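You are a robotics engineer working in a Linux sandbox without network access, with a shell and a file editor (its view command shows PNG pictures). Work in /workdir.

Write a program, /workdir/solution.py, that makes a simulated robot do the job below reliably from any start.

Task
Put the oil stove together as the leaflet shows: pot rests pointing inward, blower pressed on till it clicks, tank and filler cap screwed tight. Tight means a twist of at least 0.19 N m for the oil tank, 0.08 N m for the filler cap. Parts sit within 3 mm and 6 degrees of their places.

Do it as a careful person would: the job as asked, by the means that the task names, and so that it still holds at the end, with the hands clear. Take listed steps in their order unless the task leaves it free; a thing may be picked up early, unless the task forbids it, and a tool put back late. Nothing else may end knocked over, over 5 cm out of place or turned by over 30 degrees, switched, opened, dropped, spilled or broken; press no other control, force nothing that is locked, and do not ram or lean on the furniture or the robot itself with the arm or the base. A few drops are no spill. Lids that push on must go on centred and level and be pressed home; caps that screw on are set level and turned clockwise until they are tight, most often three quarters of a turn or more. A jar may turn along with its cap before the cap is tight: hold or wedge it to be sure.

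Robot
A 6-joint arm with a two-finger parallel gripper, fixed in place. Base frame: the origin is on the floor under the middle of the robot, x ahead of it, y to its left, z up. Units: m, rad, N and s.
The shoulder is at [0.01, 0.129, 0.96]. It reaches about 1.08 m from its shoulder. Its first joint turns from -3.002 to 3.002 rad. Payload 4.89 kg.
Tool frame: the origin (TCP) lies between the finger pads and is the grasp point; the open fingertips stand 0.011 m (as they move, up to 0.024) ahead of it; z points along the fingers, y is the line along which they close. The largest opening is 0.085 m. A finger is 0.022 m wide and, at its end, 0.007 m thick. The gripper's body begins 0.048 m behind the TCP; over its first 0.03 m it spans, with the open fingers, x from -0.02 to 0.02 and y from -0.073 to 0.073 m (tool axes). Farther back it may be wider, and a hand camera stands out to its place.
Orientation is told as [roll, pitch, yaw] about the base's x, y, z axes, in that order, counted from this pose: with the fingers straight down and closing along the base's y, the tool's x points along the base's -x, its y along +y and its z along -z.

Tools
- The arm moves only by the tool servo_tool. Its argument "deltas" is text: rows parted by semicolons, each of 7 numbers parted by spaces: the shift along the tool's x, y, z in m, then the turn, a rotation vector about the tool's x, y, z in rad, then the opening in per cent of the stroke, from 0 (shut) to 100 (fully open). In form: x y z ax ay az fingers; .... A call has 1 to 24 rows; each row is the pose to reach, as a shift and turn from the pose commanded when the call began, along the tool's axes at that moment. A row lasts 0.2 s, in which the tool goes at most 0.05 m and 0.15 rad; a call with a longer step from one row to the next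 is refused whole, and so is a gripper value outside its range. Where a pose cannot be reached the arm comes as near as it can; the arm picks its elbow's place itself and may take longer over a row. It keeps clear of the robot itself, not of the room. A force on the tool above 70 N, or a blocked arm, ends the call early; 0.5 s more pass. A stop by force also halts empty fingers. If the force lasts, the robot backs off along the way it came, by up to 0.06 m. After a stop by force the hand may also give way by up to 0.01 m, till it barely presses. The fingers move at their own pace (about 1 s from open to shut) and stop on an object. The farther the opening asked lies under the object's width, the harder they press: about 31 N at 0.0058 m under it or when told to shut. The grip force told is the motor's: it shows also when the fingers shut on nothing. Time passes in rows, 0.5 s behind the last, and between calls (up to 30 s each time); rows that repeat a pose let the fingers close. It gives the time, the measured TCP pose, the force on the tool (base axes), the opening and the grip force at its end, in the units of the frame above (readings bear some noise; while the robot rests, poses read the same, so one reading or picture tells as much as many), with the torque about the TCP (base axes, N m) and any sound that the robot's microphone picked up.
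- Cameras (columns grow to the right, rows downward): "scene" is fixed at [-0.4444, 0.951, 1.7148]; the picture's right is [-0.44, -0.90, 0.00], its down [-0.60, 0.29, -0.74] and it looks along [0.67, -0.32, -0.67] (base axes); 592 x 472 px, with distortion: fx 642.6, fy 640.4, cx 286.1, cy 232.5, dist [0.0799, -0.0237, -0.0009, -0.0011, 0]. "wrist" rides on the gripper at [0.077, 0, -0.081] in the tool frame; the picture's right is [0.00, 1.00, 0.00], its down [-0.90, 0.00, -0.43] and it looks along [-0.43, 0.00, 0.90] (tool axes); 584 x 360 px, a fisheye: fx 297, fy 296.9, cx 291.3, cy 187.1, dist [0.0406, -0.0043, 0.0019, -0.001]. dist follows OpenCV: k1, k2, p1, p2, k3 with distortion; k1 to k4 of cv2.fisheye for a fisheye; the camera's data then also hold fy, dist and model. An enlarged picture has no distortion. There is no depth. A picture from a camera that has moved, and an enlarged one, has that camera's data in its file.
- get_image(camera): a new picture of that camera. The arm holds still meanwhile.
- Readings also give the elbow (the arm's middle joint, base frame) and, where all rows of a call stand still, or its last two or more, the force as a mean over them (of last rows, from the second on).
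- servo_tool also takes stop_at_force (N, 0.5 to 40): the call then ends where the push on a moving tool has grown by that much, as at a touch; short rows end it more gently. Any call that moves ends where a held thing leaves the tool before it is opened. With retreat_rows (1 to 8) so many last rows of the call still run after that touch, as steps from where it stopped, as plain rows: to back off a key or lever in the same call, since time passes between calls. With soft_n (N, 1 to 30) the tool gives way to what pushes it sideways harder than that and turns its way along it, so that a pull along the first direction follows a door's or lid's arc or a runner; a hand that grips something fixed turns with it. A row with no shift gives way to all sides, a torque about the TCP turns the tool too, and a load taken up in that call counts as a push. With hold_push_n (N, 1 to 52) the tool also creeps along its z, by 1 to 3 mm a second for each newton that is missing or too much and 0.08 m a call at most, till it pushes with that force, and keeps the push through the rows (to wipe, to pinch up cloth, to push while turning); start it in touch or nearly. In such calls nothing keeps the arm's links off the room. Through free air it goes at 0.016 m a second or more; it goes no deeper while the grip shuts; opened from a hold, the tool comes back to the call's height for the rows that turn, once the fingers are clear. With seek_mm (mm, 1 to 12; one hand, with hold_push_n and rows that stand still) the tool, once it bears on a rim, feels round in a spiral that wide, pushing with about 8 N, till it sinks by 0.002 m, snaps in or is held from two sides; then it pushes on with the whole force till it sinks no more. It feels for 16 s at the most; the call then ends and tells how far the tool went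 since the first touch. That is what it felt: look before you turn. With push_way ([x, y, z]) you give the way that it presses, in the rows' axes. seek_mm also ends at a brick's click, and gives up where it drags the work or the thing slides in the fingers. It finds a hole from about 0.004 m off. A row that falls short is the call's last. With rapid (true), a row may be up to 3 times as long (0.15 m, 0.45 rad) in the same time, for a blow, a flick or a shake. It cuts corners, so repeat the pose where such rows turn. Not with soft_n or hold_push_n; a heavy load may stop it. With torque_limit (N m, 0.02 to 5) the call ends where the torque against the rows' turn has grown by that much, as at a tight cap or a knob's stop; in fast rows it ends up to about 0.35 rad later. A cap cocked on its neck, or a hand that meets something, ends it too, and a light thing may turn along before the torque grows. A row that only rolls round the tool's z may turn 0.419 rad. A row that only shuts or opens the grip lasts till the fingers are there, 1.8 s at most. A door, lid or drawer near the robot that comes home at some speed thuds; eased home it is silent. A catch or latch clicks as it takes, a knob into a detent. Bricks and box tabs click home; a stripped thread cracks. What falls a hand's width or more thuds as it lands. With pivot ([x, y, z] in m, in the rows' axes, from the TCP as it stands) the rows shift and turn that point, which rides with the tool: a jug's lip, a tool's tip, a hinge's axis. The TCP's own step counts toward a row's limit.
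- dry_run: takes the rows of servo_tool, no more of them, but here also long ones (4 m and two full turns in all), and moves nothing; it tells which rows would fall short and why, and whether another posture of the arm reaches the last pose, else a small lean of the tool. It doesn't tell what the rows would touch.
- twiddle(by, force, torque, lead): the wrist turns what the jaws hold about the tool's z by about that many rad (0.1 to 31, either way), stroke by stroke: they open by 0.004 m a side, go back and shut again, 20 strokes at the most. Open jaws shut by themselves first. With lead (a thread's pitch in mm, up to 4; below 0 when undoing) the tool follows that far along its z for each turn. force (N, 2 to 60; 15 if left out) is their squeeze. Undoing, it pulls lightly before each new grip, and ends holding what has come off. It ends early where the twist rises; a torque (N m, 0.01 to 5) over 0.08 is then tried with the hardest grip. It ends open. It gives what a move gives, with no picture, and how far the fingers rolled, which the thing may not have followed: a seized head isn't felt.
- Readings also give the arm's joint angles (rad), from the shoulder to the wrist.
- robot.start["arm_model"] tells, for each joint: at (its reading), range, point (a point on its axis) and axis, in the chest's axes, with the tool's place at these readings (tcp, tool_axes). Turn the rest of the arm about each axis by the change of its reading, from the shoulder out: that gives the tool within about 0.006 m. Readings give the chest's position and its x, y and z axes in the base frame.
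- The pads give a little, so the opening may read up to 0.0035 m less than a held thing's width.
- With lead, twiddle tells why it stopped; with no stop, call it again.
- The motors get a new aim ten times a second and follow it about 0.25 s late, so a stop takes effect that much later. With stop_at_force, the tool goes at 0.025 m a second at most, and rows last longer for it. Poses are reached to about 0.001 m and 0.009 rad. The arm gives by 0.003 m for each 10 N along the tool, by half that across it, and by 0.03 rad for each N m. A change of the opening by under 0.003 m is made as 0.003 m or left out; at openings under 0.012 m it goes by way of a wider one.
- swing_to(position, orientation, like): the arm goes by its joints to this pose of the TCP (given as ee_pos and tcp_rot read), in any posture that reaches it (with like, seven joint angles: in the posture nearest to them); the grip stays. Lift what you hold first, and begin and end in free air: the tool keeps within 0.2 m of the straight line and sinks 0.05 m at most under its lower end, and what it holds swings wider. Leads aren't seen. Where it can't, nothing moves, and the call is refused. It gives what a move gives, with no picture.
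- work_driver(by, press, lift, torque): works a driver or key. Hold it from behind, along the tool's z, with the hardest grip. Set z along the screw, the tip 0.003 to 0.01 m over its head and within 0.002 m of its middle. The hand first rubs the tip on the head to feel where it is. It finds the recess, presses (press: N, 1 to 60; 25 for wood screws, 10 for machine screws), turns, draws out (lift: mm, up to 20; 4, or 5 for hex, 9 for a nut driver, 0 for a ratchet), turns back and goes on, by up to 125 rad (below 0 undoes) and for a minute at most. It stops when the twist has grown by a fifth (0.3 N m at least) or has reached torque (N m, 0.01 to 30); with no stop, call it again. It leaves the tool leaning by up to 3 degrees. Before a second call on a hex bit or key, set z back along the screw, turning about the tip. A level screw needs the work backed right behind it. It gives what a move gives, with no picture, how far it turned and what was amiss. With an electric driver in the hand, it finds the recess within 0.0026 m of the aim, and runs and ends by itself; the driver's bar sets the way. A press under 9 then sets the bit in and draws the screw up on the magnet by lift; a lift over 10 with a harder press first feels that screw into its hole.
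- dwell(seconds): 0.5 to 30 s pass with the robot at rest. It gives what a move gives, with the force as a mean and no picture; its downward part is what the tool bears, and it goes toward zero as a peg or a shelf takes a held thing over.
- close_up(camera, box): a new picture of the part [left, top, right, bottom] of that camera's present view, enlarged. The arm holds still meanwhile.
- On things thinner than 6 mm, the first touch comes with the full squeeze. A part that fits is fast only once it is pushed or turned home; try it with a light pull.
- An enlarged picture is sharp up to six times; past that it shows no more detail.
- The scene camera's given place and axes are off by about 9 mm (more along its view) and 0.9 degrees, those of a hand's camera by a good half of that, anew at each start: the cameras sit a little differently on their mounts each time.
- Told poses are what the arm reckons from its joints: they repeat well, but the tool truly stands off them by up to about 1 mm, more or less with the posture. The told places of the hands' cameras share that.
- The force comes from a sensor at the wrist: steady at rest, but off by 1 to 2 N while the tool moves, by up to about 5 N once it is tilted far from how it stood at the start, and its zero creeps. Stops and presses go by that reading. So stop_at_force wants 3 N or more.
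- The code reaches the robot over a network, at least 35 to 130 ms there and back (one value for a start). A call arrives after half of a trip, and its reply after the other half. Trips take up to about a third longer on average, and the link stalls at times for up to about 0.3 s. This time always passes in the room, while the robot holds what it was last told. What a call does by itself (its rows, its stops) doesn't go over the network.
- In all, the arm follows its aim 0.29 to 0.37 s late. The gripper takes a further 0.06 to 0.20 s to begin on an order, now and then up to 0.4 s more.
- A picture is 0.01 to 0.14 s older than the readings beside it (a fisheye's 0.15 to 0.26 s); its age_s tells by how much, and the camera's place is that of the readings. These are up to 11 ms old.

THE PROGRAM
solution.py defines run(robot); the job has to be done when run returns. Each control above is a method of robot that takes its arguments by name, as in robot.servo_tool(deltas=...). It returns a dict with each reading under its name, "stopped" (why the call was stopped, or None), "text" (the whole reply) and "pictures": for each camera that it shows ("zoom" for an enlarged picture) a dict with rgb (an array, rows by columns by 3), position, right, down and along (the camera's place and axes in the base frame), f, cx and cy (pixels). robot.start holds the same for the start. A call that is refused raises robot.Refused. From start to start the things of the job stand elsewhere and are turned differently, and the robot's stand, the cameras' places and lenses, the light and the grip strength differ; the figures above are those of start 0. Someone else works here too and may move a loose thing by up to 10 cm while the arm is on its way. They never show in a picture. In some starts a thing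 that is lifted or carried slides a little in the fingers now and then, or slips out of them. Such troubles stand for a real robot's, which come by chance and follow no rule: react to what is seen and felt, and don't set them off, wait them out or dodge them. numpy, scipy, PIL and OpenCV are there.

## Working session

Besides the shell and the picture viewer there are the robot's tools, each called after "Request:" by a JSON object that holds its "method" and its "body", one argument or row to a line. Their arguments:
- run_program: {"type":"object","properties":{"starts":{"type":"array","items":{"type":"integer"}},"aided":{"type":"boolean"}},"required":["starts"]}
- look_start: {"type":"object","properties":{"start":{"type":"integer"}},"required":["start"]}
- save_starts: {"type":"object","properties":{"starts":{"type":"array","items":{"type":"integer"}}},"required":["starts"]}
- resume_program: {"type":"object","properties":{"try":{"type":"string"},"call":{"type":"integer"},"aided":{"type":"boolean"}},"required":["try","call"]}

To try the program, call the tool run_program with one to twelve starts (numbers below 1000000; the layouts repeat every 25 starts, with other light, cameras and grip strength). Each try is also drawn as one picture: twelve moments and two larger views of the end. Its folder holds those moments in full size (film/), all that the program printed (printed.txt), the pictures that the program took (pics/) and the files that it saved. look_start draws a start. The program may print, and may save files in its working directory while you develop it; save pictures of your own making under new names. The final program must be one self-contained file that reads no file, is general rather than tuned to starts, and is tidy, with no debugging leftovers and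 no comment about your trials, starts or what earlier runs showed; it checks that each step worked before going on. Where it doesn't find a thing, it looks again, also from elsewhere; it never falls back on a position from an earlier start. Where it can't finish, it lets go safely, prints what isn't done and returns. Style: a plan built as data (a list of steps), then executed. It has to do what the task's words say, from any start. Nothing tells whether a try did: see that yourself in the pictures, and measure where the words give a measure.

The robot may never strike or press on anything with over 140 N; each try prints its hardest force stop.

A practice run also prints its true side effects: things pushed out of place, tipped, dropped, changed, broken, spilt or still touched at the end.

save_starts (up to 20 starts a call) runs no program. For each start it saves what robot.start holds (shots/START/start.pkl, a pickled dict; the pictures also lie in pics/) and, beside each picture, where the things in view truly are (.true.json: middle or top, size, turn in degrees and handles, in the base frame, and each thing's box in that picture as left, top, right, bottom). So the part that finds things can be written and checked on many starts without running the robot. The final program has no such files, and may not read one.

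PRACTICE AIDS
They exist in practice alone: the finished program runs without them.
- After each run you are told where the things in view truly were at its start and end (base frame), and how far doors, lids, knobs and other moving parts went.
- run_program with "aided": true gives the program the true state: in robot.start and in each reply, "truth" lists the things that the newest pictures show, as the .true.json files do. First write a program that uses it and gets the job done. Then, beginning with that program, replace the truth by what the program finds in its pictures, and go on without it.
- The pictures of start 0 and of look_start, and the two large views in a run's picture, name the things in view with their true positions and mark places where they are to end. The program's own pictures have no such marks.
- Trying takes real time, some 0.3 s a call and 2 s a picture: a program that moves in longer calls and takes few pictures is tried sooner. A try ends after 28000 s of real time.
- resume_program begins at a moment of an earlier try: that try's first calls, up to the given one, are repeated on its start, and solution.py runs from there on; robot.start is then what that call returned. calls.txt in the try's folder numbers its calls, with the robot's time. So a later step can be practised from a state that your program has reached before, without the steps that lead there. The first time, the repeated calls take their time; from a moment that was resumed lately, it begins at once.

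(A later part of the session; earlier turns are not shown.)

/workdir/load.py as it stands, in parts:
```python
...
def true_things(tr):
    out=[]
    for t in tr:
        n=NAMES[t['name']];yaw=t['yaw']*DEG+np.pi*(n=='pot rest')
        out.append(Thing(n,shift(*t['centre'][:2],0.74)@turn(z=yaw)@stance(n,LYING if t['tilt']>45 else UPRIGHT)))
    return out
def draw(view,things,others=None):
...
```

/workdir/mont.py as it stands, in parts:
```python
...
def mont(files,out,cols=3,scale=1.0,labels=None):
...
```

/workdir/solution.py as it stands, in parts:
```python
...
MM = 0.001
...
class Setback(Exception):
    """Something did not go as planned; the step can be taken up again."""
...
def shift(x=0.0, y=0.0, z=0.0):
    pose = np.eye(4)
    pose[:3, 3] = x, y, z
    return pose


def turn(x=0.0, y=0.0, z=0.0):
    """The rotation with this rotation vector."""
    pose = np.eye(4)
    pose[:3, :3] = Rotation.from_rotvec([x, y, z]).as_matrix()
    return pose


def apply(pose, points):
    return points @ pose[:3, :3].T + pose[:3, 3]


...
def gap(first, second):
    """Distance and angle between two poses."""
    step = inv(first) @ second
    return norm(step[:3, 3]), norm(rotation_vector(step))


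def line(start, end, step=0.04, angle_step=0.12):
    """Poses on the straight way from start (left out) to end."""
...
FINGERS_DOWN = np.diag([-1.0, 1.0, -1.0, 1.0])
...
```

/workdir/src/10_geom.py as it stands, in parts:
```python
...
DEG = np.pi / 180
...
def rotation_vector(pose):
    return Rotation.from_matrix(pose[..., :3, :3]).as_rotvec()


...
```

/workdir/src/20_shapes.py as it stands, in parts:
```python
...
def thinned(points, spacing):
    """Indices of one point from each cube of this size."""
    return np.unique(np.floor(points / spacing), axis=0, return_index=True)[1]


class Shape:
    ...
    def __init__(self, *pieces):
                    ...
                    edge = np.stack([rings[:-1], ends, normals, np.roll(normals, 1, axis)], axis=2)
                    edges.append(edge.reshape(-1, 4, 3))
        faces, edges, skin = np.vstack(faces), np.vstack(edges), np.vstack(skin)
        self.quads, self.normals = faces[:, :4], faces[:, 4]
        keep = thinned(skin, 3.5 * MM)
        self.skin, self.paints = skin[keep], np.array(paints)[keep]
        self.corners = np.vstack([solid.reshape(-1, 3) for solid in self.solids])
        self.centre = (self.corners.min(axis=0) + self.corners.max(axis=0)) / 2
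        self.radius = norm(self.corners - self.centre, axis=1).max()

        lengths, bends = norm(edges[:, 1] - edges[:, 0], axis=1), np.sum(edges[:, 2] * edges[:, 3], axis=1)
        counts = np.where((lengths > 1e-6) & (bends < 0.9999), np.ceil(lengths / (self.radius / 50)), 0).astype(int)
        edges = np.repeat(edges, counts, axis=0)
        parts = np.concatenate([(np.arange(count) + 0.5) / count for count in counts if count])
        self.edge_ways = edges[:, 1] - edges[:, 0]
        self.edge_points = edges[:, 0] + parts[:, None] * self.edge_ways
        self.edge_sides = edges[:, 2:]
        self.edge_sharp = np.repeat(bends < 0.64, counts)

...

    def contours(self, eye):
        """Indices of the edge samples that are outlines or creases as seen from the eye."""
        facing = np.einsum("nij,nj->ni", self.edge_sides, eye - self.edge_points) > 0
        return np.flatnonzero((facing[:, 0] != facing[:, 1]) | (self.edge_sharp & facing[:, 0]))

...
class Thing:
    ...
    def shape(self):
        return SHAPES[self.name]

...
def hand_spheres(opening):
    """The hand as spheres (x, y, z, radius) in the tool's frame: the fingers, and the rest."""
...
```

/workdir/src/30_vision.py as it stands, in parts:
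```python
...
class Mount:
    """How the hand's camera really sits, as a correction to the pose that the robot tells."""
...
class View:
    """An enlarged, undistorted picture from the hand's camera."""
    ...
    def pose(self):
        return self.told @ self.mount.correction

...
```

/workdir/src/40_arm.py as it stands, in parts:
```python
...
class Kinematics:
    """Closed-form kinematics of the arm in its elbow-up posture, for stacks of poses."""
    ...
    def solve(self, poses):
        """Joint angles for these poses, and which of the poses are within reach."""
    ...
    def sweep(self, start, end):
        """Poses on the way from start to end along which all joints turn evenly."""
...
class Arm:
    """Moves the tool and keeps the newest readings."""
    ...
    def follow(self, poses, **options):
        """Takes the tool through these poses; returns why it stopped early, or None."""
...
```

```bash
cd /workdir; cat load.py t.py mont.py solution.py; ls runs
```

```text
import glob,pickle,time
for f in sorted(glob.glob('/workdir/src/*.py')): exec(compile(open(f).read(),f,'exec'))
np.set_printoptions(precision=4,suppress=True,linewidth=200)
from mont import mont
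NAMES={'stove base':'base','air riser':'riser','brass burner head':'head','flame sleeve':'sleeve','pot rest':'pot rest','battery blower':'blower','oil tank':'tank','filler cap':'cap','pot rest block':'block'}
def true_things(tr):
    out=[]
    for t in tr:
        n=NAMES[t['name']];yaw=t['yaw']*DEG+np.pi*(n=='pot rest')
        out.append(Thing(n,shift(*t['centre'][:2],0.74)@turn(z=yaw)@stance(n,LYING if t['tilt']>45 else UPRIGHT)))
    return out
def draw(view,things,others=None):
    im=view.rgb[...,::-1].copy()
    for t in things:
        tr=Tracing(t,view,[o for o in (others or things) if o is not t],400)
        if len(tr.points)<3: continue
        tr.update(np.eye(4));off,st=tr.match(2.)
        for p,o,s in zip(tr.pixels,off,st): cv2.circle(im,tuple(np.round(p*16).astype(int)),14,(0,255,0) if abs(o)<1.5 and s>.2 else (0,0,255),-1,cv2.LINE_AA,4)
    return im
from load import *
import sys
import load
DBG=[];load.DBG=DBG
ims=[]
for f in sorted(glob.glob('runs/*/survey.pkl'))[int(sys.argv[1])::2]:
    D=pickle.load(open(f,'rb'));m=Mount();V=[View(p,m,p['tool'],0.085) for p in D['pics']];TT=true_things(D['start']['truth'])
    xy=np.array([v.tool[:2,3] for v in V]);lo,hi=xy.min(0)-0.38,xy.max(0)+0.38
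    t0=time.time();C=Carving(V,lo,hi,0.74)
    b=search('base',1,C,V,[],4*MM)[0]
    fit(b,V,[],[.006,.006,.004,1e-4,1e-4,.04],camera_spread=[.004]*3+[.008]*3)
    C=Carving(V,lo,hi,b.pose[2,3]-2*MM);C.explain(b);K=[b]
    print(f[5:17],'base',np.array(gap(b.pose,TT[0].pose)))
    for n in list(SHAPES)[1:]:
        DBG.clear();cnt=4 if n=='pot rest' else 1
        r=search(n,cnt,C,V,K);K+=r
        def err(t):
            c=[x for x in TT if x.name==n]
            if not c: return '?'
            x=min(c,key=lambda x:norm(x.centre-t.centre));a=np.arccos(np.clip(x.pose[:3,2]@t.pose[:3,2],-1,1)) if is_round(n) else gap(x.pose,t.pose)[1]
            return '%.0f/%.0f'%(norm((x.centre-t.centre)[:2])*1000,a/DEG)
        rest=[d for d in DBG if d[3] not in r and err(d[3]).split('/')[0] not in '0 1 2 3'.split()][:1]
        print('  ',n,' '.join('[%.2f %.2f %s]'%(d[1],d[2],err(d[3])) for d in DBG if d[3] in r),'|',' '.join('%.2f %.2f %s'%(d[1],d[2],err(d[3])) for d in rest),end=';')
    print('\n   %.0f s'%(time.time()-t0))
    ims.append(draw(V[4],K));ims.append(draw(V[2],K))
mont(ims,'v/a%s.png'%sys.argv[1],4,0.75)
import sys,cv2,numpy as np
def mont(files,out,cols=3,scale=1.0,labels=None):
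    ims=[cv2.imread(f) if isinstance(f,str) else f for f in files]
    h=max(i.shape[0] for i in ims);w=max(i.shape[1] for i in ims)
    rows=(len(ims)+cols-1)//cols
    M=np.zeros((rows*h,cols*w,3),np.uint8)
    for k,i in enumerate(ims):
        M[k//cols*h:k//cols*h+i.shape[0],k%cols*w:k%cols*w+i.shape[1]]=i
        t=labels[k] if labels else (files[k][-34:] if isinstance(files[k],str) else str(k))
        cv2.putText(M,t,(k%cols*w+3,k//cols*h+14),0,0.45,(0,255,255),1)
    if scale!=1: M=cv2.resize(M,None,fx=scale,fy=scale,interpolation=cv2.INTER_AREA if scale<1 else cv2.INTER_CUBIC)
    cv2.imwrite(out,M)
if __name__=='__main__':
    mont(sys.argv[4:],sys.argv[1],int(sys.argv[2]),float(sys.argv[3]))
"""Puts the oil stove together in the order of its leaflet.

The parts are found and measured by fitting their known shapes to the pictures of the hand's
camera.  Each step of PLAN brings one part upright into the hand, lines it up over its seat by
sight, seats it by feel, and looks at the result.  Poses are 4x4 matrices; units are m, rad, N.
"""
import itertools
from dataclasses import dataclass

import cv2
import numpy as np
from numpy.linalg import inv, norm
from scipy.ndimage import maximum_filter
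from scipy.spatial import ConvexHull, cKDTree
from scipy.spatial.transform import Rotation

MM = 0.001
DEG = np.pi / 180


class Setback(Exception):
    """Something did not go as planned; the step can be taken up again."""


# ------------------------------------------------------------------------------------ geometry

def shift(x=0.0, y=0.0, z=0.0):
    pose = np.eye(4)
    pose[:3, 3] = x, y, z
    return pose


def turn(x=0.0, y=0.0, z=0.0):
    """The rotation with this rotation vector."""
    pose = np.eye(4)
    pose[:3, :3] = Rotation.from_rotvec([x, y, z]).as_matrix()
    return pose


def apply(pose, points):
    return points @ pose[:3, :3].T + pose[:3, 3]


def rotation_vector(pose):
    return Rotation.from_matrix(pose[..., :3, :3]).as_rotvec()


def gap(first, second):
    """Distance and angle between two poses."""
    step = inv(first) @ second
    return norm(step[:3, 3]), norm(rotation_vector(step))


def line(start, end, step=0.04, angle_step=0.12):
    """Poses on the straight way from start (left out) to end."""
    distance, angle = gap(start, end)
    count = max(1, int(np.ceil(max(distance / step, angle / angle_step))))
    whole = inv(start) @ end
    return [start @ shift(*whole[:3, 3] * part) @ turn(*rotation_vector(whole) * part)
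            for part in np.arange(1, count + 1) / count]


def lean(pose):
    """Angle between a pose's z axis and the vertical."""
    return np.arccos(np.clip(pose[2, 2], -1, 1))


def heading(pose):
    return np.arctan2(pose[1, 0], pose[0, 0])


FINGERS_DOWN = np.diag([-1.0, 1.0, -1.0, 1.0])


# ----------------------------------------------------------------------------------------- arm

STROKE = 0.085
ROLL_LIMIT = 2.85


def fingertip(opening):
    """How far the fingertips stand ahead of the TCP."""
    return -0.033 + np.sqrt(0.057 ** 2 - (opening / 2 - 0.0057) ** 2)


class Kinematics:
    """Closed-form kinematics of the arm in its elbow-up posture, for stacks of poses."""

    def __init__(self, start):
        model = start["arm_model"]
        joints = [0, 1, 3, 4, 5, 6]
        points = np.array(model["point"])[joints]
        self.origin = points[0] + start["chest position"]
        self.range = np.array(model["range"])[joints] + [0.08, -0.08]
        self.range[5] = -ROLL_LIMIT, ROLL_LIMIT
        across = np.array(model["axis"][1])
        offsets = np.diff(points, axis=0)
        aside = offsets @ across
        self.upper, self.fore = norm(offsets - np.outer(aside, across), axis=1)[1:3]
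        self.forearm_aside, self.wrist_aside = aside[:3].sum(), aside[:4].sum()
        self.wrist = norm(offsets[4, :2])
        self.hand = norm(points[5] - model["tcp"]) + abs(offsets[4, 2])

    @staticmethod
    def wrist_axes(yaw, pitch, roll):
        return Rotation.from_euler("ZYX", np.c_[yaw, pitch, roll]).as_matrix()

    def solve(self, poses):
        """Joint angles for these poses, and which of the poses are within reach."""
        poses = np.reshape(poses, (-1, 4, 4))
        along = poses[:, :3, 2]
        centre = poses[:, :3, 3] - self.hand * along - self.origin
        out = np.sqrt(np.maximum(norm(centre[:, :2], axis=1) ** 2 - self.wrist_aside ** 2, 1e-6))
        yaw = np.arctan2(centre[:, 1], centre[:, 0]) - np.arctan2(self.wrist_aside, out)
        ahead = along[:, 0] * np.cos(yaw) + along[:, 1] * np.sin(yaw)
        aside = along[:, 1] * np.cos(yaw) - along[:, 0] * np.sin(yaw)
        pitch, roll = np.arctan2(-ahead, -along[:, 2]), np.arcsin(np.clip(aside, -1, 1))
        x, z = out - self.wrist * np.cos(pitch), centre[:, 2] + self.wrist * np.sin(pitch)
        cosine = (x * x + z * z - self.upper ** 2 - self.fore ** 2) / (2 * self.upper * self.fore)
        elbow = np.arccos(np.clip(cosine, -1, 1))
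        shoulder = np.arctan2(x, z) - np.arctan2(self.fore * np.sin(elbow),
                                                 self.upper + self.fore * np.cos(elbow))
        rest = self.wrist_axes(yaw, pitch, roll).transpose(0, 2, 1) @ (poses @ FINGERS_DOWN)[:, :3, :3]
        angles = np.c_[yaw, shoulder, elbow, shoulder + elbow - pitch, np.pi / 2 - roll,
                       -np.arctan2(rest[:, 1, 0], rest[:, 0, 0])]
        within = ((angles > self.range[:, 0]) & (angles < self.range[:, 1])).all(axis=1)
        return angles, within & (abs(roll) < 68 * DEG)

    def links(self, angles):
        """Places of the elbow and the three wrist joints, and the poses of the tool."""
        yaw, shoulder, elbow, wrist, roll, spin = angles.T
        pitch, zero = shoulder + elbow - wrist, 0 * yaw
        first = np.c_[self.upper * np.sin(shoulder), zero + self.forearm_aside, self.upper * np.cos(shoulder)]
        second = first + self.fore * np.c_[np.sin(shoulder + elbow), zero, np.cos(shoulder + elbow)]
        third = second + [0, self.wrist_aside - self.forearm_aside, 0]
        fourth = third + self.wrist * np.c_[np.cos(pitch), zero, -np.sin(pitch)]
        places = np.stack([first, second, third, fourth], axis=1)
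        places = places @ self.wrist_axes(yaw, zero, zero).transpose(0, 2, 1) + self.origin
        poses = np.tile(np.eye(4), (len(angles), 1, 1))
        poses[:, :3, :3] = (self.wrist_axes(yaw, pitch, np.pi / 2 - roll) @ self.wrist_axes(-spin, zero, zero)
                            @ FINGERS_DOWN[:3, :3])
        poses[:, :3, 3] = places[:, 3] + self.hand * poses[:, :3, 2]
        return places, poses

    def sweep(self, start, end):
        """Poses on the way from start to end along which all joints turn evenly."""
        first, last = self.solve([start, end])[0]
        poses = self.links(np.linspace(first, last, 241))[1]
        steps = inv(poses[:-1]) @ poses[1:]
        effort = np.maximum(norm(steps[:, :3, 3], axis=1) / 0.04, norm(rotation_vector(steps), axis=1) / 0.12)
        effort = np.r_[0, np.cumsum(effort)]
        marks = np.linspace(0, effort[-1], int(effort[-1]) + 2)[1:-1]
        return [*poses[np.searchsorted(effort, marks)], end]


class Arm:
    """Moves the tool and keeps the newest readings."""

    def __init__(self, robot):
        self.robot = robot
        self.kinematics = Kinematics(robot.start)
        self.note(robot.start)
        self.grip = STROKE

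    def note(self, reply):
        self.pose = shift(*reply["ee_pos"])
        self.pose[:3, :3] = Rotation.from_euler("xyz", reply["tcp_rot"]).as_matrix()
        self.pose = self.pose @ FINGERS_DOWN
        self.opening = reply["opening"]
        self.force = np.array(reply.get("mean force", reply["ft_force"]), float)
        self.torque = np.array(reply["wrist_torque"], float)
        self.text = reply["text"]
        return reply["stopped"]

    def follow(self, poses, **options):
        """Takes the tool through these poses; returns why it stopped early, or None."""
        origin, percent = self.pose, float(np.clip(100 * self.grip / STROKE, 0, 100))
        for first in range(0, len(poses), 24):
            batch = poses[first:first + 24]
            steps = inv(origin) @ np.array(batch)
            rows = np.c_[steps[:, :3, 3], rotation_vector(steps), np.full(len(steps), percent)]
            deltas = "; ".join(" ".join(f"{value:.5f}" for value in row) for row in rows)
            stopped = self.note(self.robot.servo_tool(deltas=deltas, **options))
            if stopped:
                return stopped
            origin = batch[-1]
        return None

        self.grip = opening
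        self.follow([self.pose])

    def rest(self, seconds=0.5):
        self.note(self.robot.dwell(seconds=seconds))

import pickle
def run(robot):
    arm=Arm(robot);k=arm.kinematics
    c=robot.start['pictures']['scene'];p=c['position']+c['along']*(0.74-c['position'][2])/c['along'][2]-k.origin
    mid=np.arctan2(p[1],p[0]);pics=[]
    st=[(mid+a*DEG,*((0.76,1.10,10*DEG) if i%2==0 else (0.58,1.11,0))) for i,a in enumerate(np.linspace(-36,36,9))]
    for az,r,z,t in st:
        T=shift(*k.origin[:2])@turn(z=az)@shift(r,0,z)@turn(y=-t)@FINGERS_DOWN
        s=arm.follow(k.sweep(arm.pose,T)+[T])
        if s: print(s)
        r=robot.close_up(camera='wrist',box=[110,0,474,250]);q=r['pictures']['zoom'];q['tool']=arm.pose;pics.append(q)
    pickle.dump(dict(pics=pics,start=robot.start),open('survey.pkl','wb'))
002_start1
004_start5
005_start5
006_start5
007_start5
008_start0
008_start12
008_start18
008_start21
009_start10
009_start14
009_start22
009_start7
```

View /workdir/start0/pics/000_scene.png

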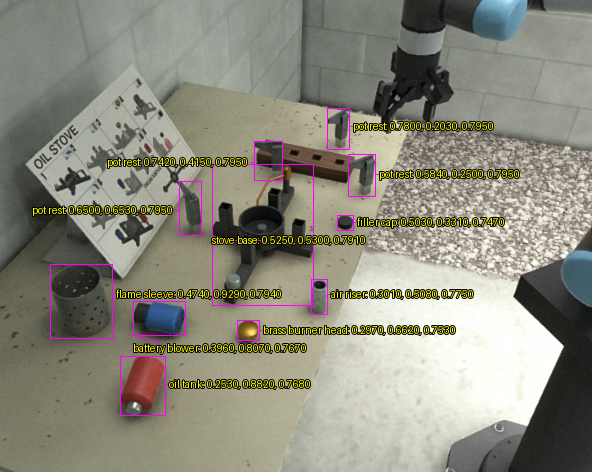

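```bash
cd /workdir; export OMP_NUM_THREADS=1; cat > t2.py <<'E'
from load import *
D=pickle.load(open('runs/008_start0/survey.pkl','rb'))
mont([p['rgb'][...,::-1] for p in D['pics']],'v/a.png',3,0.7)
for t in D['start']['truth']: print(t)
E
python t2.py
```

```text
{'name': 'stove base', 'centre': [0.525, 0.53, 0.791], 'size': [0.38, 0.23, 0.103], 'yaw': -45.0, 'tilt': 0, 'foot_top_z': [0.74, 0.843]}
{'name': 'air riser', 'centre': [0.301, 0.508, 0.775], 'size': [0.03, 0.029, 0.07], 'yaw': -93.0, 'tilt': 0, 'foot_top_z': [0.74, 0.81]}
{'name': 'brass burner head', 'centre': [0.297, 0.662, 0.753], 'size': [0.04, 0.04, 0.027], 'yaw': -58.0, 'tilt': 0, 'foot_top_z': [0.74, 0.767]}
{'name': 'flame sleeve', 'centre': [0.474, 0.929, 0.794], 'size': [0.09, 0.09, 0.108], 'yaw': -157.0, 'tilt': 0, 'foot_top_z': [0.74, 0.848]}
{'name': 'pot rest', 'centre': [0.78, 0.203, 0.795], 'size': [0.068, 0.025, 0.11], 'yaw': -69.0, 'tilt': 0, 'foot_top_z': [0.74, 0.85]}
{'name': 'pot rest', 'centre': [0.65, 0.653, 0.795], 'size': [0.068, 0.025, 0.11], 'yaw': -173.0, 'tilt': 0, 'foot_top_z': [0.74, 0.85]}
{'name': 'pot rest', 'centre': [0.584, 0.25, 0.795], 'size': [0.068, 0.025, 0.11], 'yaw': -86.0, 'tilt': 0, 'foot_top_z': [0.74, 0.85]}
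{'name': 'pot rest', 'centre': [0.742, 0.415, 0.795], 'size': [0.068, 0.025, 0.11], 'yaw': -113.0, 'tilt': 0, 'foot_top_z': [0.74, 0.85]}
{'name': 'battery blower', 'centre': [0.396, 0.807, 0.767], 'size': [0.054, 0.054, 0.084], 'yaw': -130.0, 'tilt': 90, 'foot_top_z': [0.74, 0.794]}
{'name': 'oil tank', 'centre': [0.253, 0.882, 0.768], 'size': [0.056, 0.056, 0.094], 'yaw': 147.0, 'tilt': 90, 'foot_top_z': [0.739, 0.796]}
{'name': 'filler cap', 'centre': [0.503, 0.331, 0.747], 'size': [0.034, 0.034, 0.015], 'yaw': 176.0, 'tilt': 0, 'foot_top_z': [0.74, 0.755]}
```

View /workdir/v/a.png

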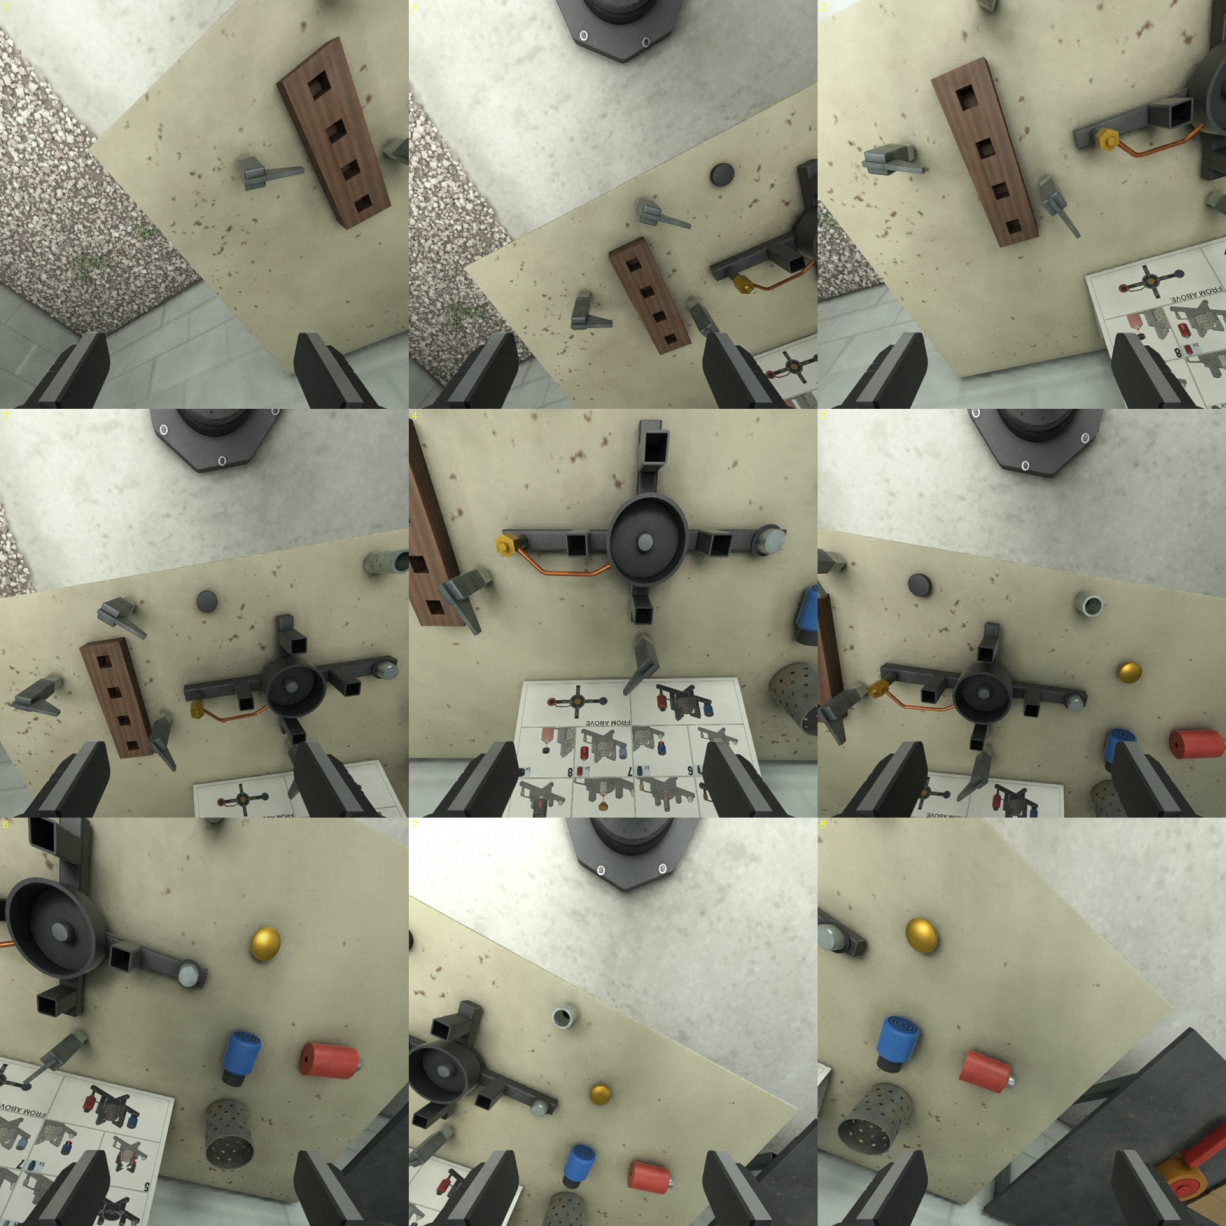

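```bash
cd /workdir; export OMP_NUM_THREADS=1; cat > t2.py <<'E'
from load import *
import json
for s in range(25):
    S=pickle.load(open(f'shots/{s}/start.pkl','rb'))
    k=Kinematics(S)
    f=glob.glob(f'shots/{s}/**/*scene*.true.json',recursive=True)[0]
    tr=json.load(open(f)); tr=tr if isinstance(tr,list) else tr.get('things',tr)
    def rr(n):
        t=[x for x in tr if x['name']==n]
        if not t: return '-'
        t=t[0];p=np.array(t['centre'][:2])-k.origin[:2]
        return '%.2f/%4d'%(norm(p),(t['yaw']-np.arctan2(p[1],p[0])/DEG+180)%360-180)
    print(s,np.round(S['ee_pos'],2),k.origin.round(3),len(tr),rr('stove base'),rr('oil tank'),rr('battery blower'),rr('filler cap'),rr('brass burner head'))
mont([pickle.load(open(f'shots/{s}/start.pkl','rb'))['pictures']['scene']['rgb'][...,::-1] for s in range(25)],'v/a.png',5,0.4)
E
python t2.py
```

```text
0 [0.4  0.28 1.06] [0.06 0.   0.96] 11 0.71/ -93 0.90/  69 0.87/ 162 0.55/ 139 0.70/-128
1 [0.54 0.15 1.08] [0.06 0.   0.96] 12 0.78/ -93 0.70/-170 0.83/  17 0.62/  81 0.91/-101
2 [0.61 0.06 1.05] [0.06 0.   0.96] 12 0.72/   2 0.94/  -3 0.72/-136 0.61/ -53 0.76/ -32
3 [0.34 0.46 1.08] [0.06 0.   0.96] 11 0.71/ -85 0.70/ 142 0.57/  62 0.90/-172 0.76/ -46
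4 [0.42 0.42 1.04] [ 0.06 -0.    0.96] 11 0.70/ -85 0.56/-122 0.83/  62 0.82/  21 0.71/ 162
5 [ 0.41 -0.45  1.06] [0.06 0.   0.96] 12 0.56/ -79 0.63/-134 0.74/ -12 0.72/  20 0.85/ -96
6 [0.21 0.5  1.  ] [ 0.06 -0.    0.96] 11 0.70/ -91 0.70/  46 0.90/-128 0.56/ 147 0.94/ 164
7 [-0.16 -0.76  1.06] [0.06 0.   0.96] 12 0.76/-116 0.90/  53 0.64/ -71 0.51/  -8 0.84/-142
8 [0.49 0.33 1.03] [0.06 0.   0.96] 12 0.77/-173 1.00/ 120 0.78/ -93 0.94/  28 0.68/  48
9 [0.53 0.21 1.08] [0.06 0.   0.96] 12 0.67/ -81 0.66/-147 0.75/  68 0.71/  66 0.51/  37
10 [ 0.51 -0.33  1.09] [0.06 0.   0.96] 12 0.67/-119 0.61/-167 0.88/  64 0.59/ 156 0.87/-153
11 [0.22 0.37 1.1 ] [ 0.06 -0.    0.96] 11 0.84/ -86 0.69/ 150 0.67/  93 0.89/-111 0.80/ 169
12 [ 0.55 -0.22  1.  ] [0.06 0.   0.96] 12 0.74/-106 1.07/  40 0.81/ -39 0.53/ -96 0.63/-172
13 [0.51 0.26 1.04] [ 0.06 -0.    0.96] 12 0.76/ -93 0.80/ 170 0.95/ 114 0.58/ -94 0.68/  29
14 [0.52 0.2  1.  ] [0.06 0.   0.96] 12 0.69/ -13 0.76/  75 0.58/-130 0.70/   8 0.65/-132
15 [0.55 0.13 1.01] [0.06 0.   0.96] 12 0.79/ -84 0.83/ 164 0.60/  98 0.73/ 106 0.79/ -62
16 [0.53 0.19 1.09] [0.06 0.   0.96] 12 0.67/ -89 0.59/ -47 0.74/ -84 0.50/ 157 0.50/-121
17 [ 0.32 -0.51  1.08] [ 0.06 -0.    0.96] 12 0.60/-135 0.68/ -65 0.75/-168 0.52/   6 0.82/ -39
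18 [0.38 0.41 1.07] [ 0.06 -0.    0.96] 11 0.77/   6 0.64/-123 0.81/ -44 0.72/ 105 0.72/  64
19 [ 0.56 -0.04  1.05] [0.06 0.   0.96] 11 0.72/   6 0.69/ -93 0.62/ -99 0.73/-114 0.59/  53
20 [0.25 0.47 1.08] [ 0.06 -0.    0.96] 11 0.61/ -17 0.55/ 139 0.68/  17 0.53/ -92 0.70/ -63
21 [0.24 0.42 1.03] [ 0.06 -0.    0.96] 11 0.77/ -88 0.78/ 179 0.57/  -8 0.62/ -96 0.97/  -2
22 [0.17 0.58 1.06] [0.06 0.   0.96] 11 0.71/ -94 0.82/-120 0.78/-170 0.68/-175 0.70/  67
23 [0.27 0.49 1.  ] [ 0.06 -0.    0.96] 11 0.70/ -77 0.52/  79 0.71/ 147 0.68/-106 0.85/ -69
24 [0.37 0.44 1.04] [ 0.06 -0.    0.96] 11 0.67/  14 0.68/  65 0.60/  18 0.82/-164 0.57/-152
```

View /workdir/v/a.png

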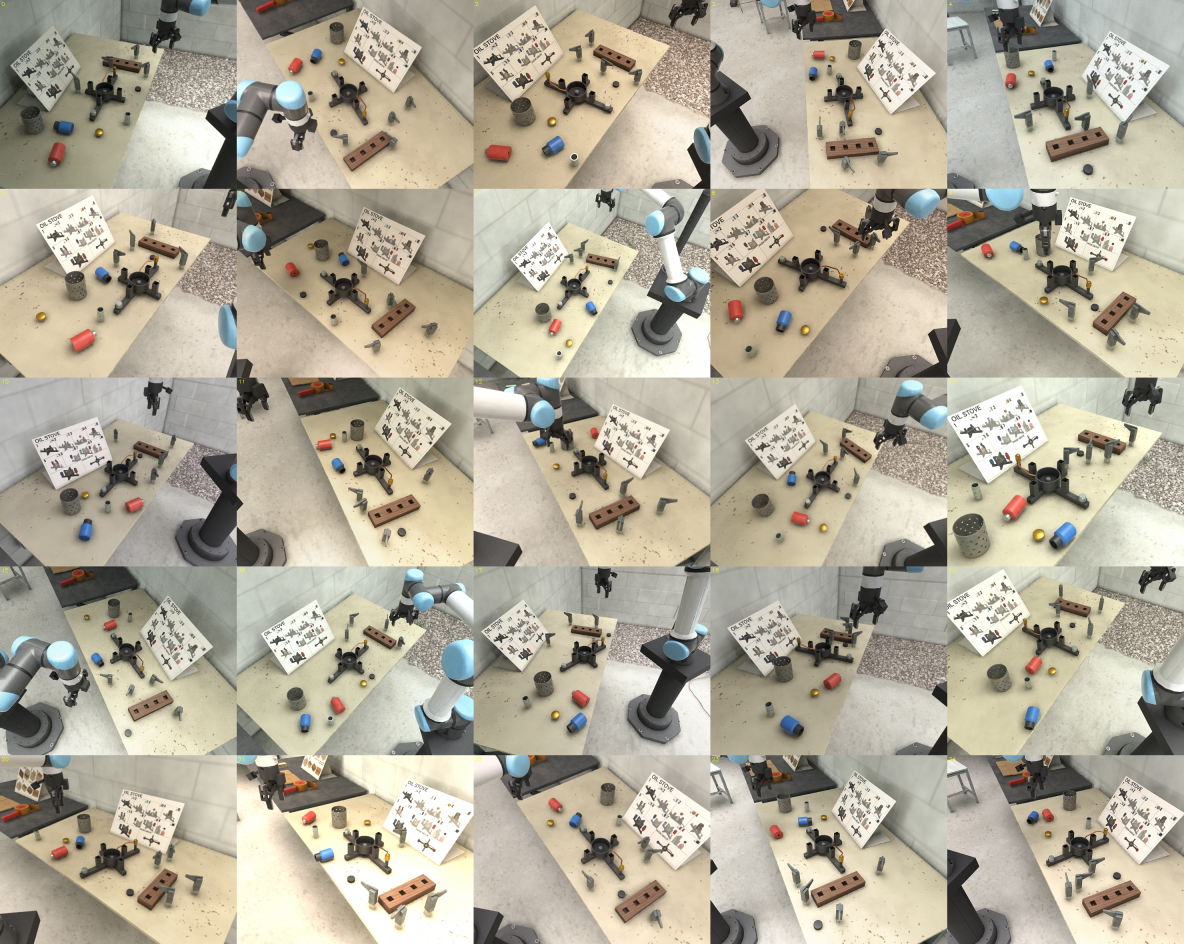

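```bash
cd /workdir; export OMP_NUM_THREADS=1
python - <<'E'
import re
p='src/20_shapes.py';s=open(p).read()
s=s.replace("""        self.radius = norm(self.corners - self.centre, axis=1).max()
""","""        self.radius = norm(self.corners - self.centre, axis=1).max()
        self.tree = cKDTree(self.skin)
        self.spheres = np.pad(self.skin[thinned(self.skin, 9 * MM)], ((0, 0), (0, 1)), constant_values=1 * MM)
""")
s=s.replace('''    def contours(self, eye):''','''    def distances(self, points, limits):
        """Distance of the points from the surface; exact only where it is under their limits."""
        found = norm(points - np.clip(points, self.tree.mins, self.tree.maxes), axis=1)
        found[found < limits] = self.tree.query(points[found < limits], eps=0.03)[0]
        return found

    def contours(self, eye):''')
open(p,'w').write(s)
p='src/40_arm.py';s=open(p).read()
s=s.replace('''    def links(self, angles):''','''    def within_reach(self, pose):
        """The pose, drawn towards the shoulder as far as the arm needs it."""
        poses = np.tile(pose, (60, 1, 1))
        inward = self.origin[:2] - pose[:2, 3]
        poses[:, :2, 3] += np.outer(np.arange(60) * 5 * MM, inward / norm(inward))
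        return poses[np.argmax(self.solve(poses)[1])]

    def facing(self, point):
        """The frame at a point whose x axis leads away from the robot."""
        x, y = point[:2] - self.origin[:2]
        return shift(*point) @ turn(z=np.arctan2(y, x))

    def links(self, angles):''')
open(p,'w').write(s)
E
cat > src/50_bench.py <<'E'


# ------------------------------------------------------------------------------- keeping clear

BENCH_HEIGHT = 0.74
AMPLE_ROOM = 25 * MM


def spheres_at(poses, spheres):
    centres = spheres[:, :3] @ poses[:, :3, :3].transpose(0, 2, 1) + poses[:, None, :3, 3]
    return np.dstack([centres, np.broadcast_to(spheres[:, 3], centres.shape[:2])])


class Bench:
    """What stands on the bench, and how near the robot would come to it."""

    def __init__(self, kinematics):
        self.kinematics, self.things, self.z = kinematics, [], BENCH_HEIGHT

    def named(self, name):
        return [thing for thing in self.things if thing.name == name]

    def besides(self, *things):
        return [thing for thing in self.things if thing not in things]

    def room(self, spheres, things):
        """For each row of spheres, the least room that the bench top and the things leave it."""
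        centres, radii = spheres[..., :3].reshape(-1, 3), spheres[..., 3].ravel()
        room = centres[:, 2] - self.z + 1 * MM
        for thing in things:
            local = apply(inv(thing.pose), centres)
            room = np.minimum(room, thing.shape.distances(local, radii + AMPLE_ROOM))
            if thing.name == "leaflet":
                room = np.minimum(room, WALL_BEHIND_LEAFLET - local[:, 0])
        return np.minimum((room - radii).reshape(spheres.shape[:2]).min(axis=1), AMPLE_ROOM)

    def robot_spheres(self, poses, opening):
        """Hand and arm as spheres for each of the tool's poses, with a margin behind the fingers."""
        poses = np.reshape(poses, (-1, 4, 4))
        fingers, body = hand_spheres(opening)
        joints = self.kinematics.links(self.kinematics.solve(poses)[0])[0]
        mix = np.array([[4, 0, 0, 0], [3, 1, 0, 0], [2, 2, 0, 0], [1, 3, 0, 0], [0, 4, 0, 0],
                        [0, 2, 2, 0], [0, 0, 4, 0], [0, 0, 2, 2], [0, 0, 0, 4]]) / 4
        radii = np.array([85, 65, 65, 65, 72, 60, 72, 60, 72]) * MM
        links = np.dstack([mix @ joints, np.tile(radii, (len(poses), 1))])
        return np.hstack([spheres_at(poses, np.vstack([fingers, body + [0, 0, 0, 5 * MM]])), links])

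    def route(self, start, end, opening, held=None):
        """The lowest way between two poses of the tool that keeps clear of everything."""
        kinematics, options = self.kinematics, []
        for top in max(start[2, 3], end[2, 3]) + np.array([0, 0.03, 0.06, 0.1, 0.14, 0.19, 0.25]):
            corners = [kinematics.within_reach(shift(z=top - pose[2, 3]) @ pose) for pose in (start, end)]
            way = [start]
            for corner in (*corners, end):
                if max(gap(way[-1], corner)) > 1 * MM or corner is end:
                    way += [*kinematics.sweep(way[-1], corner), corner]
            poses = np.array([pose for first, second in zip(way, way[1:]) for pose in line(first, second, 0.015, 0.06)])
            spheres = self.robot_spheres(poses, opening)
            if held:
                spheres = np.hstack([spheres, spheres_at(poses @ inv(start) @ held.pose, held.shape.spheres)])
            room = self.room(spheres, self.besides(held))
            off_ends = [norm(spheres[..., :3] - spheres[i, :, :3], axis=2).min(axis=1) for i in (0, -1)]
            wanted = np.minimum(room[0] + 0.15 * off_ends[0], room[-1] + 0.15 * off_ends[1])
            spare = np.min(room - np.minimum(wanted - 2 * MM, 20 * MM))
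            if spare >= 0:
                return way[1:]
            if room.min() > min(3 * MM, room[0] - 0.5 * MM):
                options.append((spare, way[1:]))
        if not options:
            raise Setback("there is no clear way for the arm")
        return max(options, key=lambda option: option[0])[1]
E
sed -i 's/^BENCH_HEIGHT = 0.74/BENCH_HEIGHT = 0.74\nWALL_BEHIND_LEAFLET = 0.22/' src/50_bench.py
cat > mk.sh <<'E'
#!/bin/bash
# usage: mk.sh [extra files]
cd /workdir; cat src/*.py "$@" > solution.py; python -c "import ast;ast.parse(open('solution.py').read())"
E
chmod +x mk.sh; mkdir -p dev
cat > dev/collect.py <<'E'

import pickle
def run(robot):
    arm=Arm(robot);k=arm.kinematics
    c=robot.start['pictures']['scene'];p=c['position']+c['along']*(0.74-c['position'][2])/c['along'][2]-k.origin
    mid=np.arctan2(p[1],p[0]);pics=[];cal=[];truth={}
    def snap(L,box):
        r=robot.close_up(camera='wrist',box=box);q=r['pictures']['zoom'];q['tool']=arm.pose;L.append(q)
        for t in r.get('truth') or []: truth[(t['name'],tuple(t['centre']))]=t
    for t in robot.start['truth']: truth[(t['name'],tuple(t['centre']))]=t
    st=[(mid+a*DEG,*((0.76,1.10,10*DEG) if i%2==0 else (0.58,1.11,0))) for i,a in enumerate(np.linspace(-40,40,9))]
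    for az,r,z,t in st:
        T=shift(*k.origin[:2])@turn(z=az)@shift(r,0,z)@turn(y=-t)@FINGERS_DOWN
        s=arm.follow(k.sweep(arm.pose,T)+[T])
        if s: print(s)
        snap(pics,[110,0,474,250])
    b=[t for t in truth.values() if t['name']=='stove base'][0]
    F=k.facing(np.array(b['centre']))
    T=F@shift(-0.05,0,0.3)@FINGERS_DOWN
    arm.follow(k.sweep(arm.pose,T)+[T])
    for spin,out,aside in [(0,25,0),(90,5,22),(140,15,-20),(0,-8,0),(-90,5,-22),(-140,15,20)]:
        T=k.within_reach(F@turn(x=aside*DEG,y=-out*DEG)@turn(z=spin*DEG)@FINGERS_DOWN@shift(z=-0.17))
        s=arm.follow(k.sweep(arm.pose,T)+[T])
        if s or gap(arm.pose,T)[0]>.002: print(s,gap(arm.pose,T))
        snap(cal,[110,0,474,250])
    pickle.dump(dict(pics=pics,cal=cal,start=robot.start,truth=list(truth.values())),open('survey2.pkl','wb'))
E
./mk.sh dev/collect.py
```

```text
(no output)
```

Request:
{"method": "run_program", "body": {
  "starts": [25,26],
  "aided": true
}}

```text
start 25: the program ran to its end; ended at 49 s after 31 calls; force stops 0; side effects: none; picture: runs/010_start25/film.png
truly, at the start (base frame, m): stove base middle [0.526, 0.53, 0.791], turned -45.0 degrees; air riser middle [0.301, 0.508, 0.775], turned -93.0 degrees; brass burner head middle [0.297, 0.662, 0.753], turned -58.0 degrees; flame sleeve middle [0.474, 0.929, 0.794], turned -157.0 degrees; pot rest middle [0.781, 0.203, 0.795], turned -69.0 degrees; pot rest middle [0.65, 0.653, 0.795], turned -173.0 degrees; pot rest middle [0.585, 0.249, 0.795], turned -86.0 degrees; pot rest middle [0.742, 0.415, 0.795], turned -113.0 degrees; battery blower middle [0.397, 0.806, 0.767], turned -130.0 degrees; oil tank middle [0.253, 0.882, 0.768], turned 147.0 degrees;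 filler cap middle [0.503, 0.331, 0.747], turned 176.0 degrees
truly, at the end (base frame, m): stove base middle [0.526, 0.53, 0.791], turned -45.0 degrees; air riser middle [0.301, 0.508, 0.775], turned -93.0 degrees; brass burner head middle [0.297, 0.662, 0.753], turned -58.0 degrees; flame sleeve middle [0.474, 0.929, 0.794], turned -157.0 degrees; pot rest middle [0.781, 0.203, 0.795], turned -69.0 degrees; pot rest middle [0.65, 0.653, 0.795], turned -173.0 degrees; pot rest middle [0.585, 0.249, 0.795], turned -86.0 degrees; pot rest middle [0.742, 0.415, 0.795], turned -113.0 degrees; battery blower middle [0.397, 0.806, 0.767], turned -130.0 degrees; oil tank middle [0.253, 0.882, 0.768], turned 147.0 degrees; filler cap middle [0.503, 0.331, 0.747], turned 176.0 degrees; pot rest block middle [0.747, 0.309, 0.758], turned 45.0 degrees; leaflet middle [0.766, 0.764, 0.873], turned -43.0 degrees

start 26: the program ran to its end; ended at 47 s after 31 calls; force stops 0; side effects: none; picture: runs/010_start26/film.png
truly, at the start (base frame, m): stove base middle [0.609, 0.552, 0.791], turned -48.0 degrees; air riser middle [0.415, 0.491, 0.775], turned -145.0 degrees; brass burner head middle [0.509, 0.788, 0.753], turned -41.0 degrees; flame sleeve middle [0.43, 0.974, 0.794], turned 11.0 degrees; pot rest middle [0.943, 0.544, 0.795], turned 122.0 degrees; pot rest middle [0.871, 0.435, 0.795], turned 133.0 degrees; pot rest middle [0.864, 0.327, 0.795], turned -29.0 degrees; pot rest middle [0.637, 0.275, 0.795], turned 15.0 degrees; battery blower middle [0.348, 0.779, 0.767], turned 87.0 degrees; oil tank middle [0.254, 0.672, 0.768], turned -98.0 degrees; filler cap middle [0.587, 0.324, 0.747], turned 113.0 degrees
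truly, at the end (base frame, m): stove base middle [0.609, 0.552, 0.791], turned -48.0 degrees; air riser middle [0.415, 0.491, 0.775], turned -145.0 degrees; brass burner head middle [0.509, 0.788, 0.753], turned -41.0 degrees; flame sleeve middle [0.43, 0.974, 0.794], turned 11.0 degrees; pot rest middle [0.943, 0.544, 0.795], turned 122.0 degrees; pot rest middle [0.871, 0.435, 0.795], turned 133.0 degrees; pot rest middle [0.864, 0.327, 0.795], turned -29.0 degrees; pot rest middle [0.637, 0.275, 0.795], turned 15.0 degrees; battery blower middle [0.348, 0.779, 0.767], turned 87.0 degrees; oil tank middle [0.254, 0.672, 0.768], turned -98.0 degrees; filler cap middle [0.587, 0.324, 0.747], turned 113.0 degrees; pot rest block middle [0.773, 0.271, 0.758], turned 49.0 degrees; leaflet middle [0.728, 0.84, 0.873], turned -34.0 degrees
```

```bash
cd /workdir; export OMP_NUM_THREADS=1; sed -i "s/'pot rest block':'block'/'pot rest block':'block','leaflet':'leaflet'/" load.py; cat > t2.py <<'E'
from load import *
ims=[]
for f in sorted(glob.glob('runs/*/survey2.pkl')):
    D=pickle.load(open(f,'rb'));m=Mount();V=[View(p,m,p['tool'],0.085) for p in D['pics']];W=[View(p,m,p['tool'],0.085) for p in D['cal']]
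    print([t for t in D['truth'] if t['name'] in('leaflet','pot rest block')])
    TT=true_things([t for t in D['truth'] if t['name']!='leaflet'])
    b=Thing('base',TT[0].pose.copy())
    t0=time.time()
    print(fit(b,V,[],[.006,.006,.004,1e-4,1e-4,.04],camera_spread=[.004]*3+[.008]*3),b.pose[:3,3]-TT[0].pose[:3,3],m.correction[:3,3],rotation_vector(m.correction))
    for i in range(3):
        print(fit(b,W+V,[],[.004,.004,.004,1e-4,1e-4,.01],camera_spread=[.004]*3+[.008]*3),b.pose[:3,3]-TT[0].pose[:3,3],m.correction[:3,3],rotation_vector(m.correction),time.time()-t0)
    for w in W:
        c=Thing('base',b.pose.copy());s=fit(c,[w],[],[.002,.002,.002,1e-4,1e-4,.01]);print('   %.2f'%s,(c.pose[:3,3]-b.pose[:3,3])*1000)
    ims+=[draw(w,[b]) for w in W[:3]]
mont(ims,'v/a.png',3,0.8)
E
python t2.py
```

```text
[{'name': 'pot rest block', 'centre': [0.747, 0.309, 0.758], 'size': [0.24, 0.07, 0.036], 'yaw': 45.0, 'tilt': 0, 'foot_top_z': [0.74, 0.776]}, {'name': 'leaflet', 'centre': [0.766, 0.764, 0.873], 'size': [0.42, 0.193, 0.265], 'yaw': -43.0, 'tilt': 0, 'foot_top_z': [0.74, 1.005]}]
0.7906864881515503 [-0.0001  0.0006 -0.002 ] [ 0.0027 -0.0041 -0.0031] [-0.0018 -0.0039  0.0135]
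0.8380131721496582 [-0.0001  0.0011 -0.0012] [ 0.0029 -0.0021 -0.0032] [ 0.0012 -0.0034  0.013 ] 0.5705842971801758
0.8427973985671997 [-0.0001  0.0011 -0.0012] [ 0.0029 -0.0021 -0.0032] [ 0.0012 -0.0033  0.013 ] 0.9084603786468506
0.8433699607849121 [-0.0001  0.0011 -0.0011] [ 0.0029 -0.0021 -0.0032] [ 0.0012 -0.0033  0.013 ] 1.2463135719299316
   0.77 [-0.3036 -0.1843  0.4474]
   0.83 [-0.0673 -0.1237 -0.3585]
   0.88 [-0.0332  0.1335  0.7173]
   0.79 [ 0.0873 -0.1145  0.2579]
   0.81 [-0.0587  0.2968  0.307 ]
   0.86 [-0.2203 -0.0661  0.0475]
[{'name': 'pot rest block', 'centre': [0.773, 0.271, 0.758], 'size': [0.24, 0.07, 0.036], 'yaw': 49.0, 'tilt': 0, 'foot_top_z': [0.74, 0.776]}, {'name': 'leaflet', 'centre': [0.728, 0.84, 0.873], 'size': [0.42, 0.193, 0.265], 'yaw': -34.0, 'tilt': 0, 'foot_top_z': [0.74, 1.005]}]
0.730178713798523 [ 0.0007 -0.0019  0.0021] [-0.0016  0.0011  0.0039] [0.003  0.0041 0.0038]
0.7517110705375671 [-0.0003 -0.0009 -0.0008] [-0.0007 -0.0004  0.0065] [0.0033 0.0055 0.0026] 0.584968090057373
0.7524017691612244 [-0.0003 -0.0009 -0.0009] [-0.0007 -0.0005  0.0065] [0.0032 0.0056 0.0026] 0.9318809509277344
0.7538287043571472 [-0.0003 -0.0009 -0.0009] [-0.0008 -0.0005  0.0065] [0.0032 0.0056 0.0026] 1.2719628810882568
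   0.72 [-0.1763 -0.0265  0.0333]
   0.77 [0.2163 0.2012 0.121 ]
   0.85 [ 0.2196 -0.7835  0.8931]
   0.73 [-0.0817  0.0348  0.4986]
   0.75 [-0.2677  0.0853  0.3072]
   0.82 [ 0.0718  0.0255 -0.1467]
```

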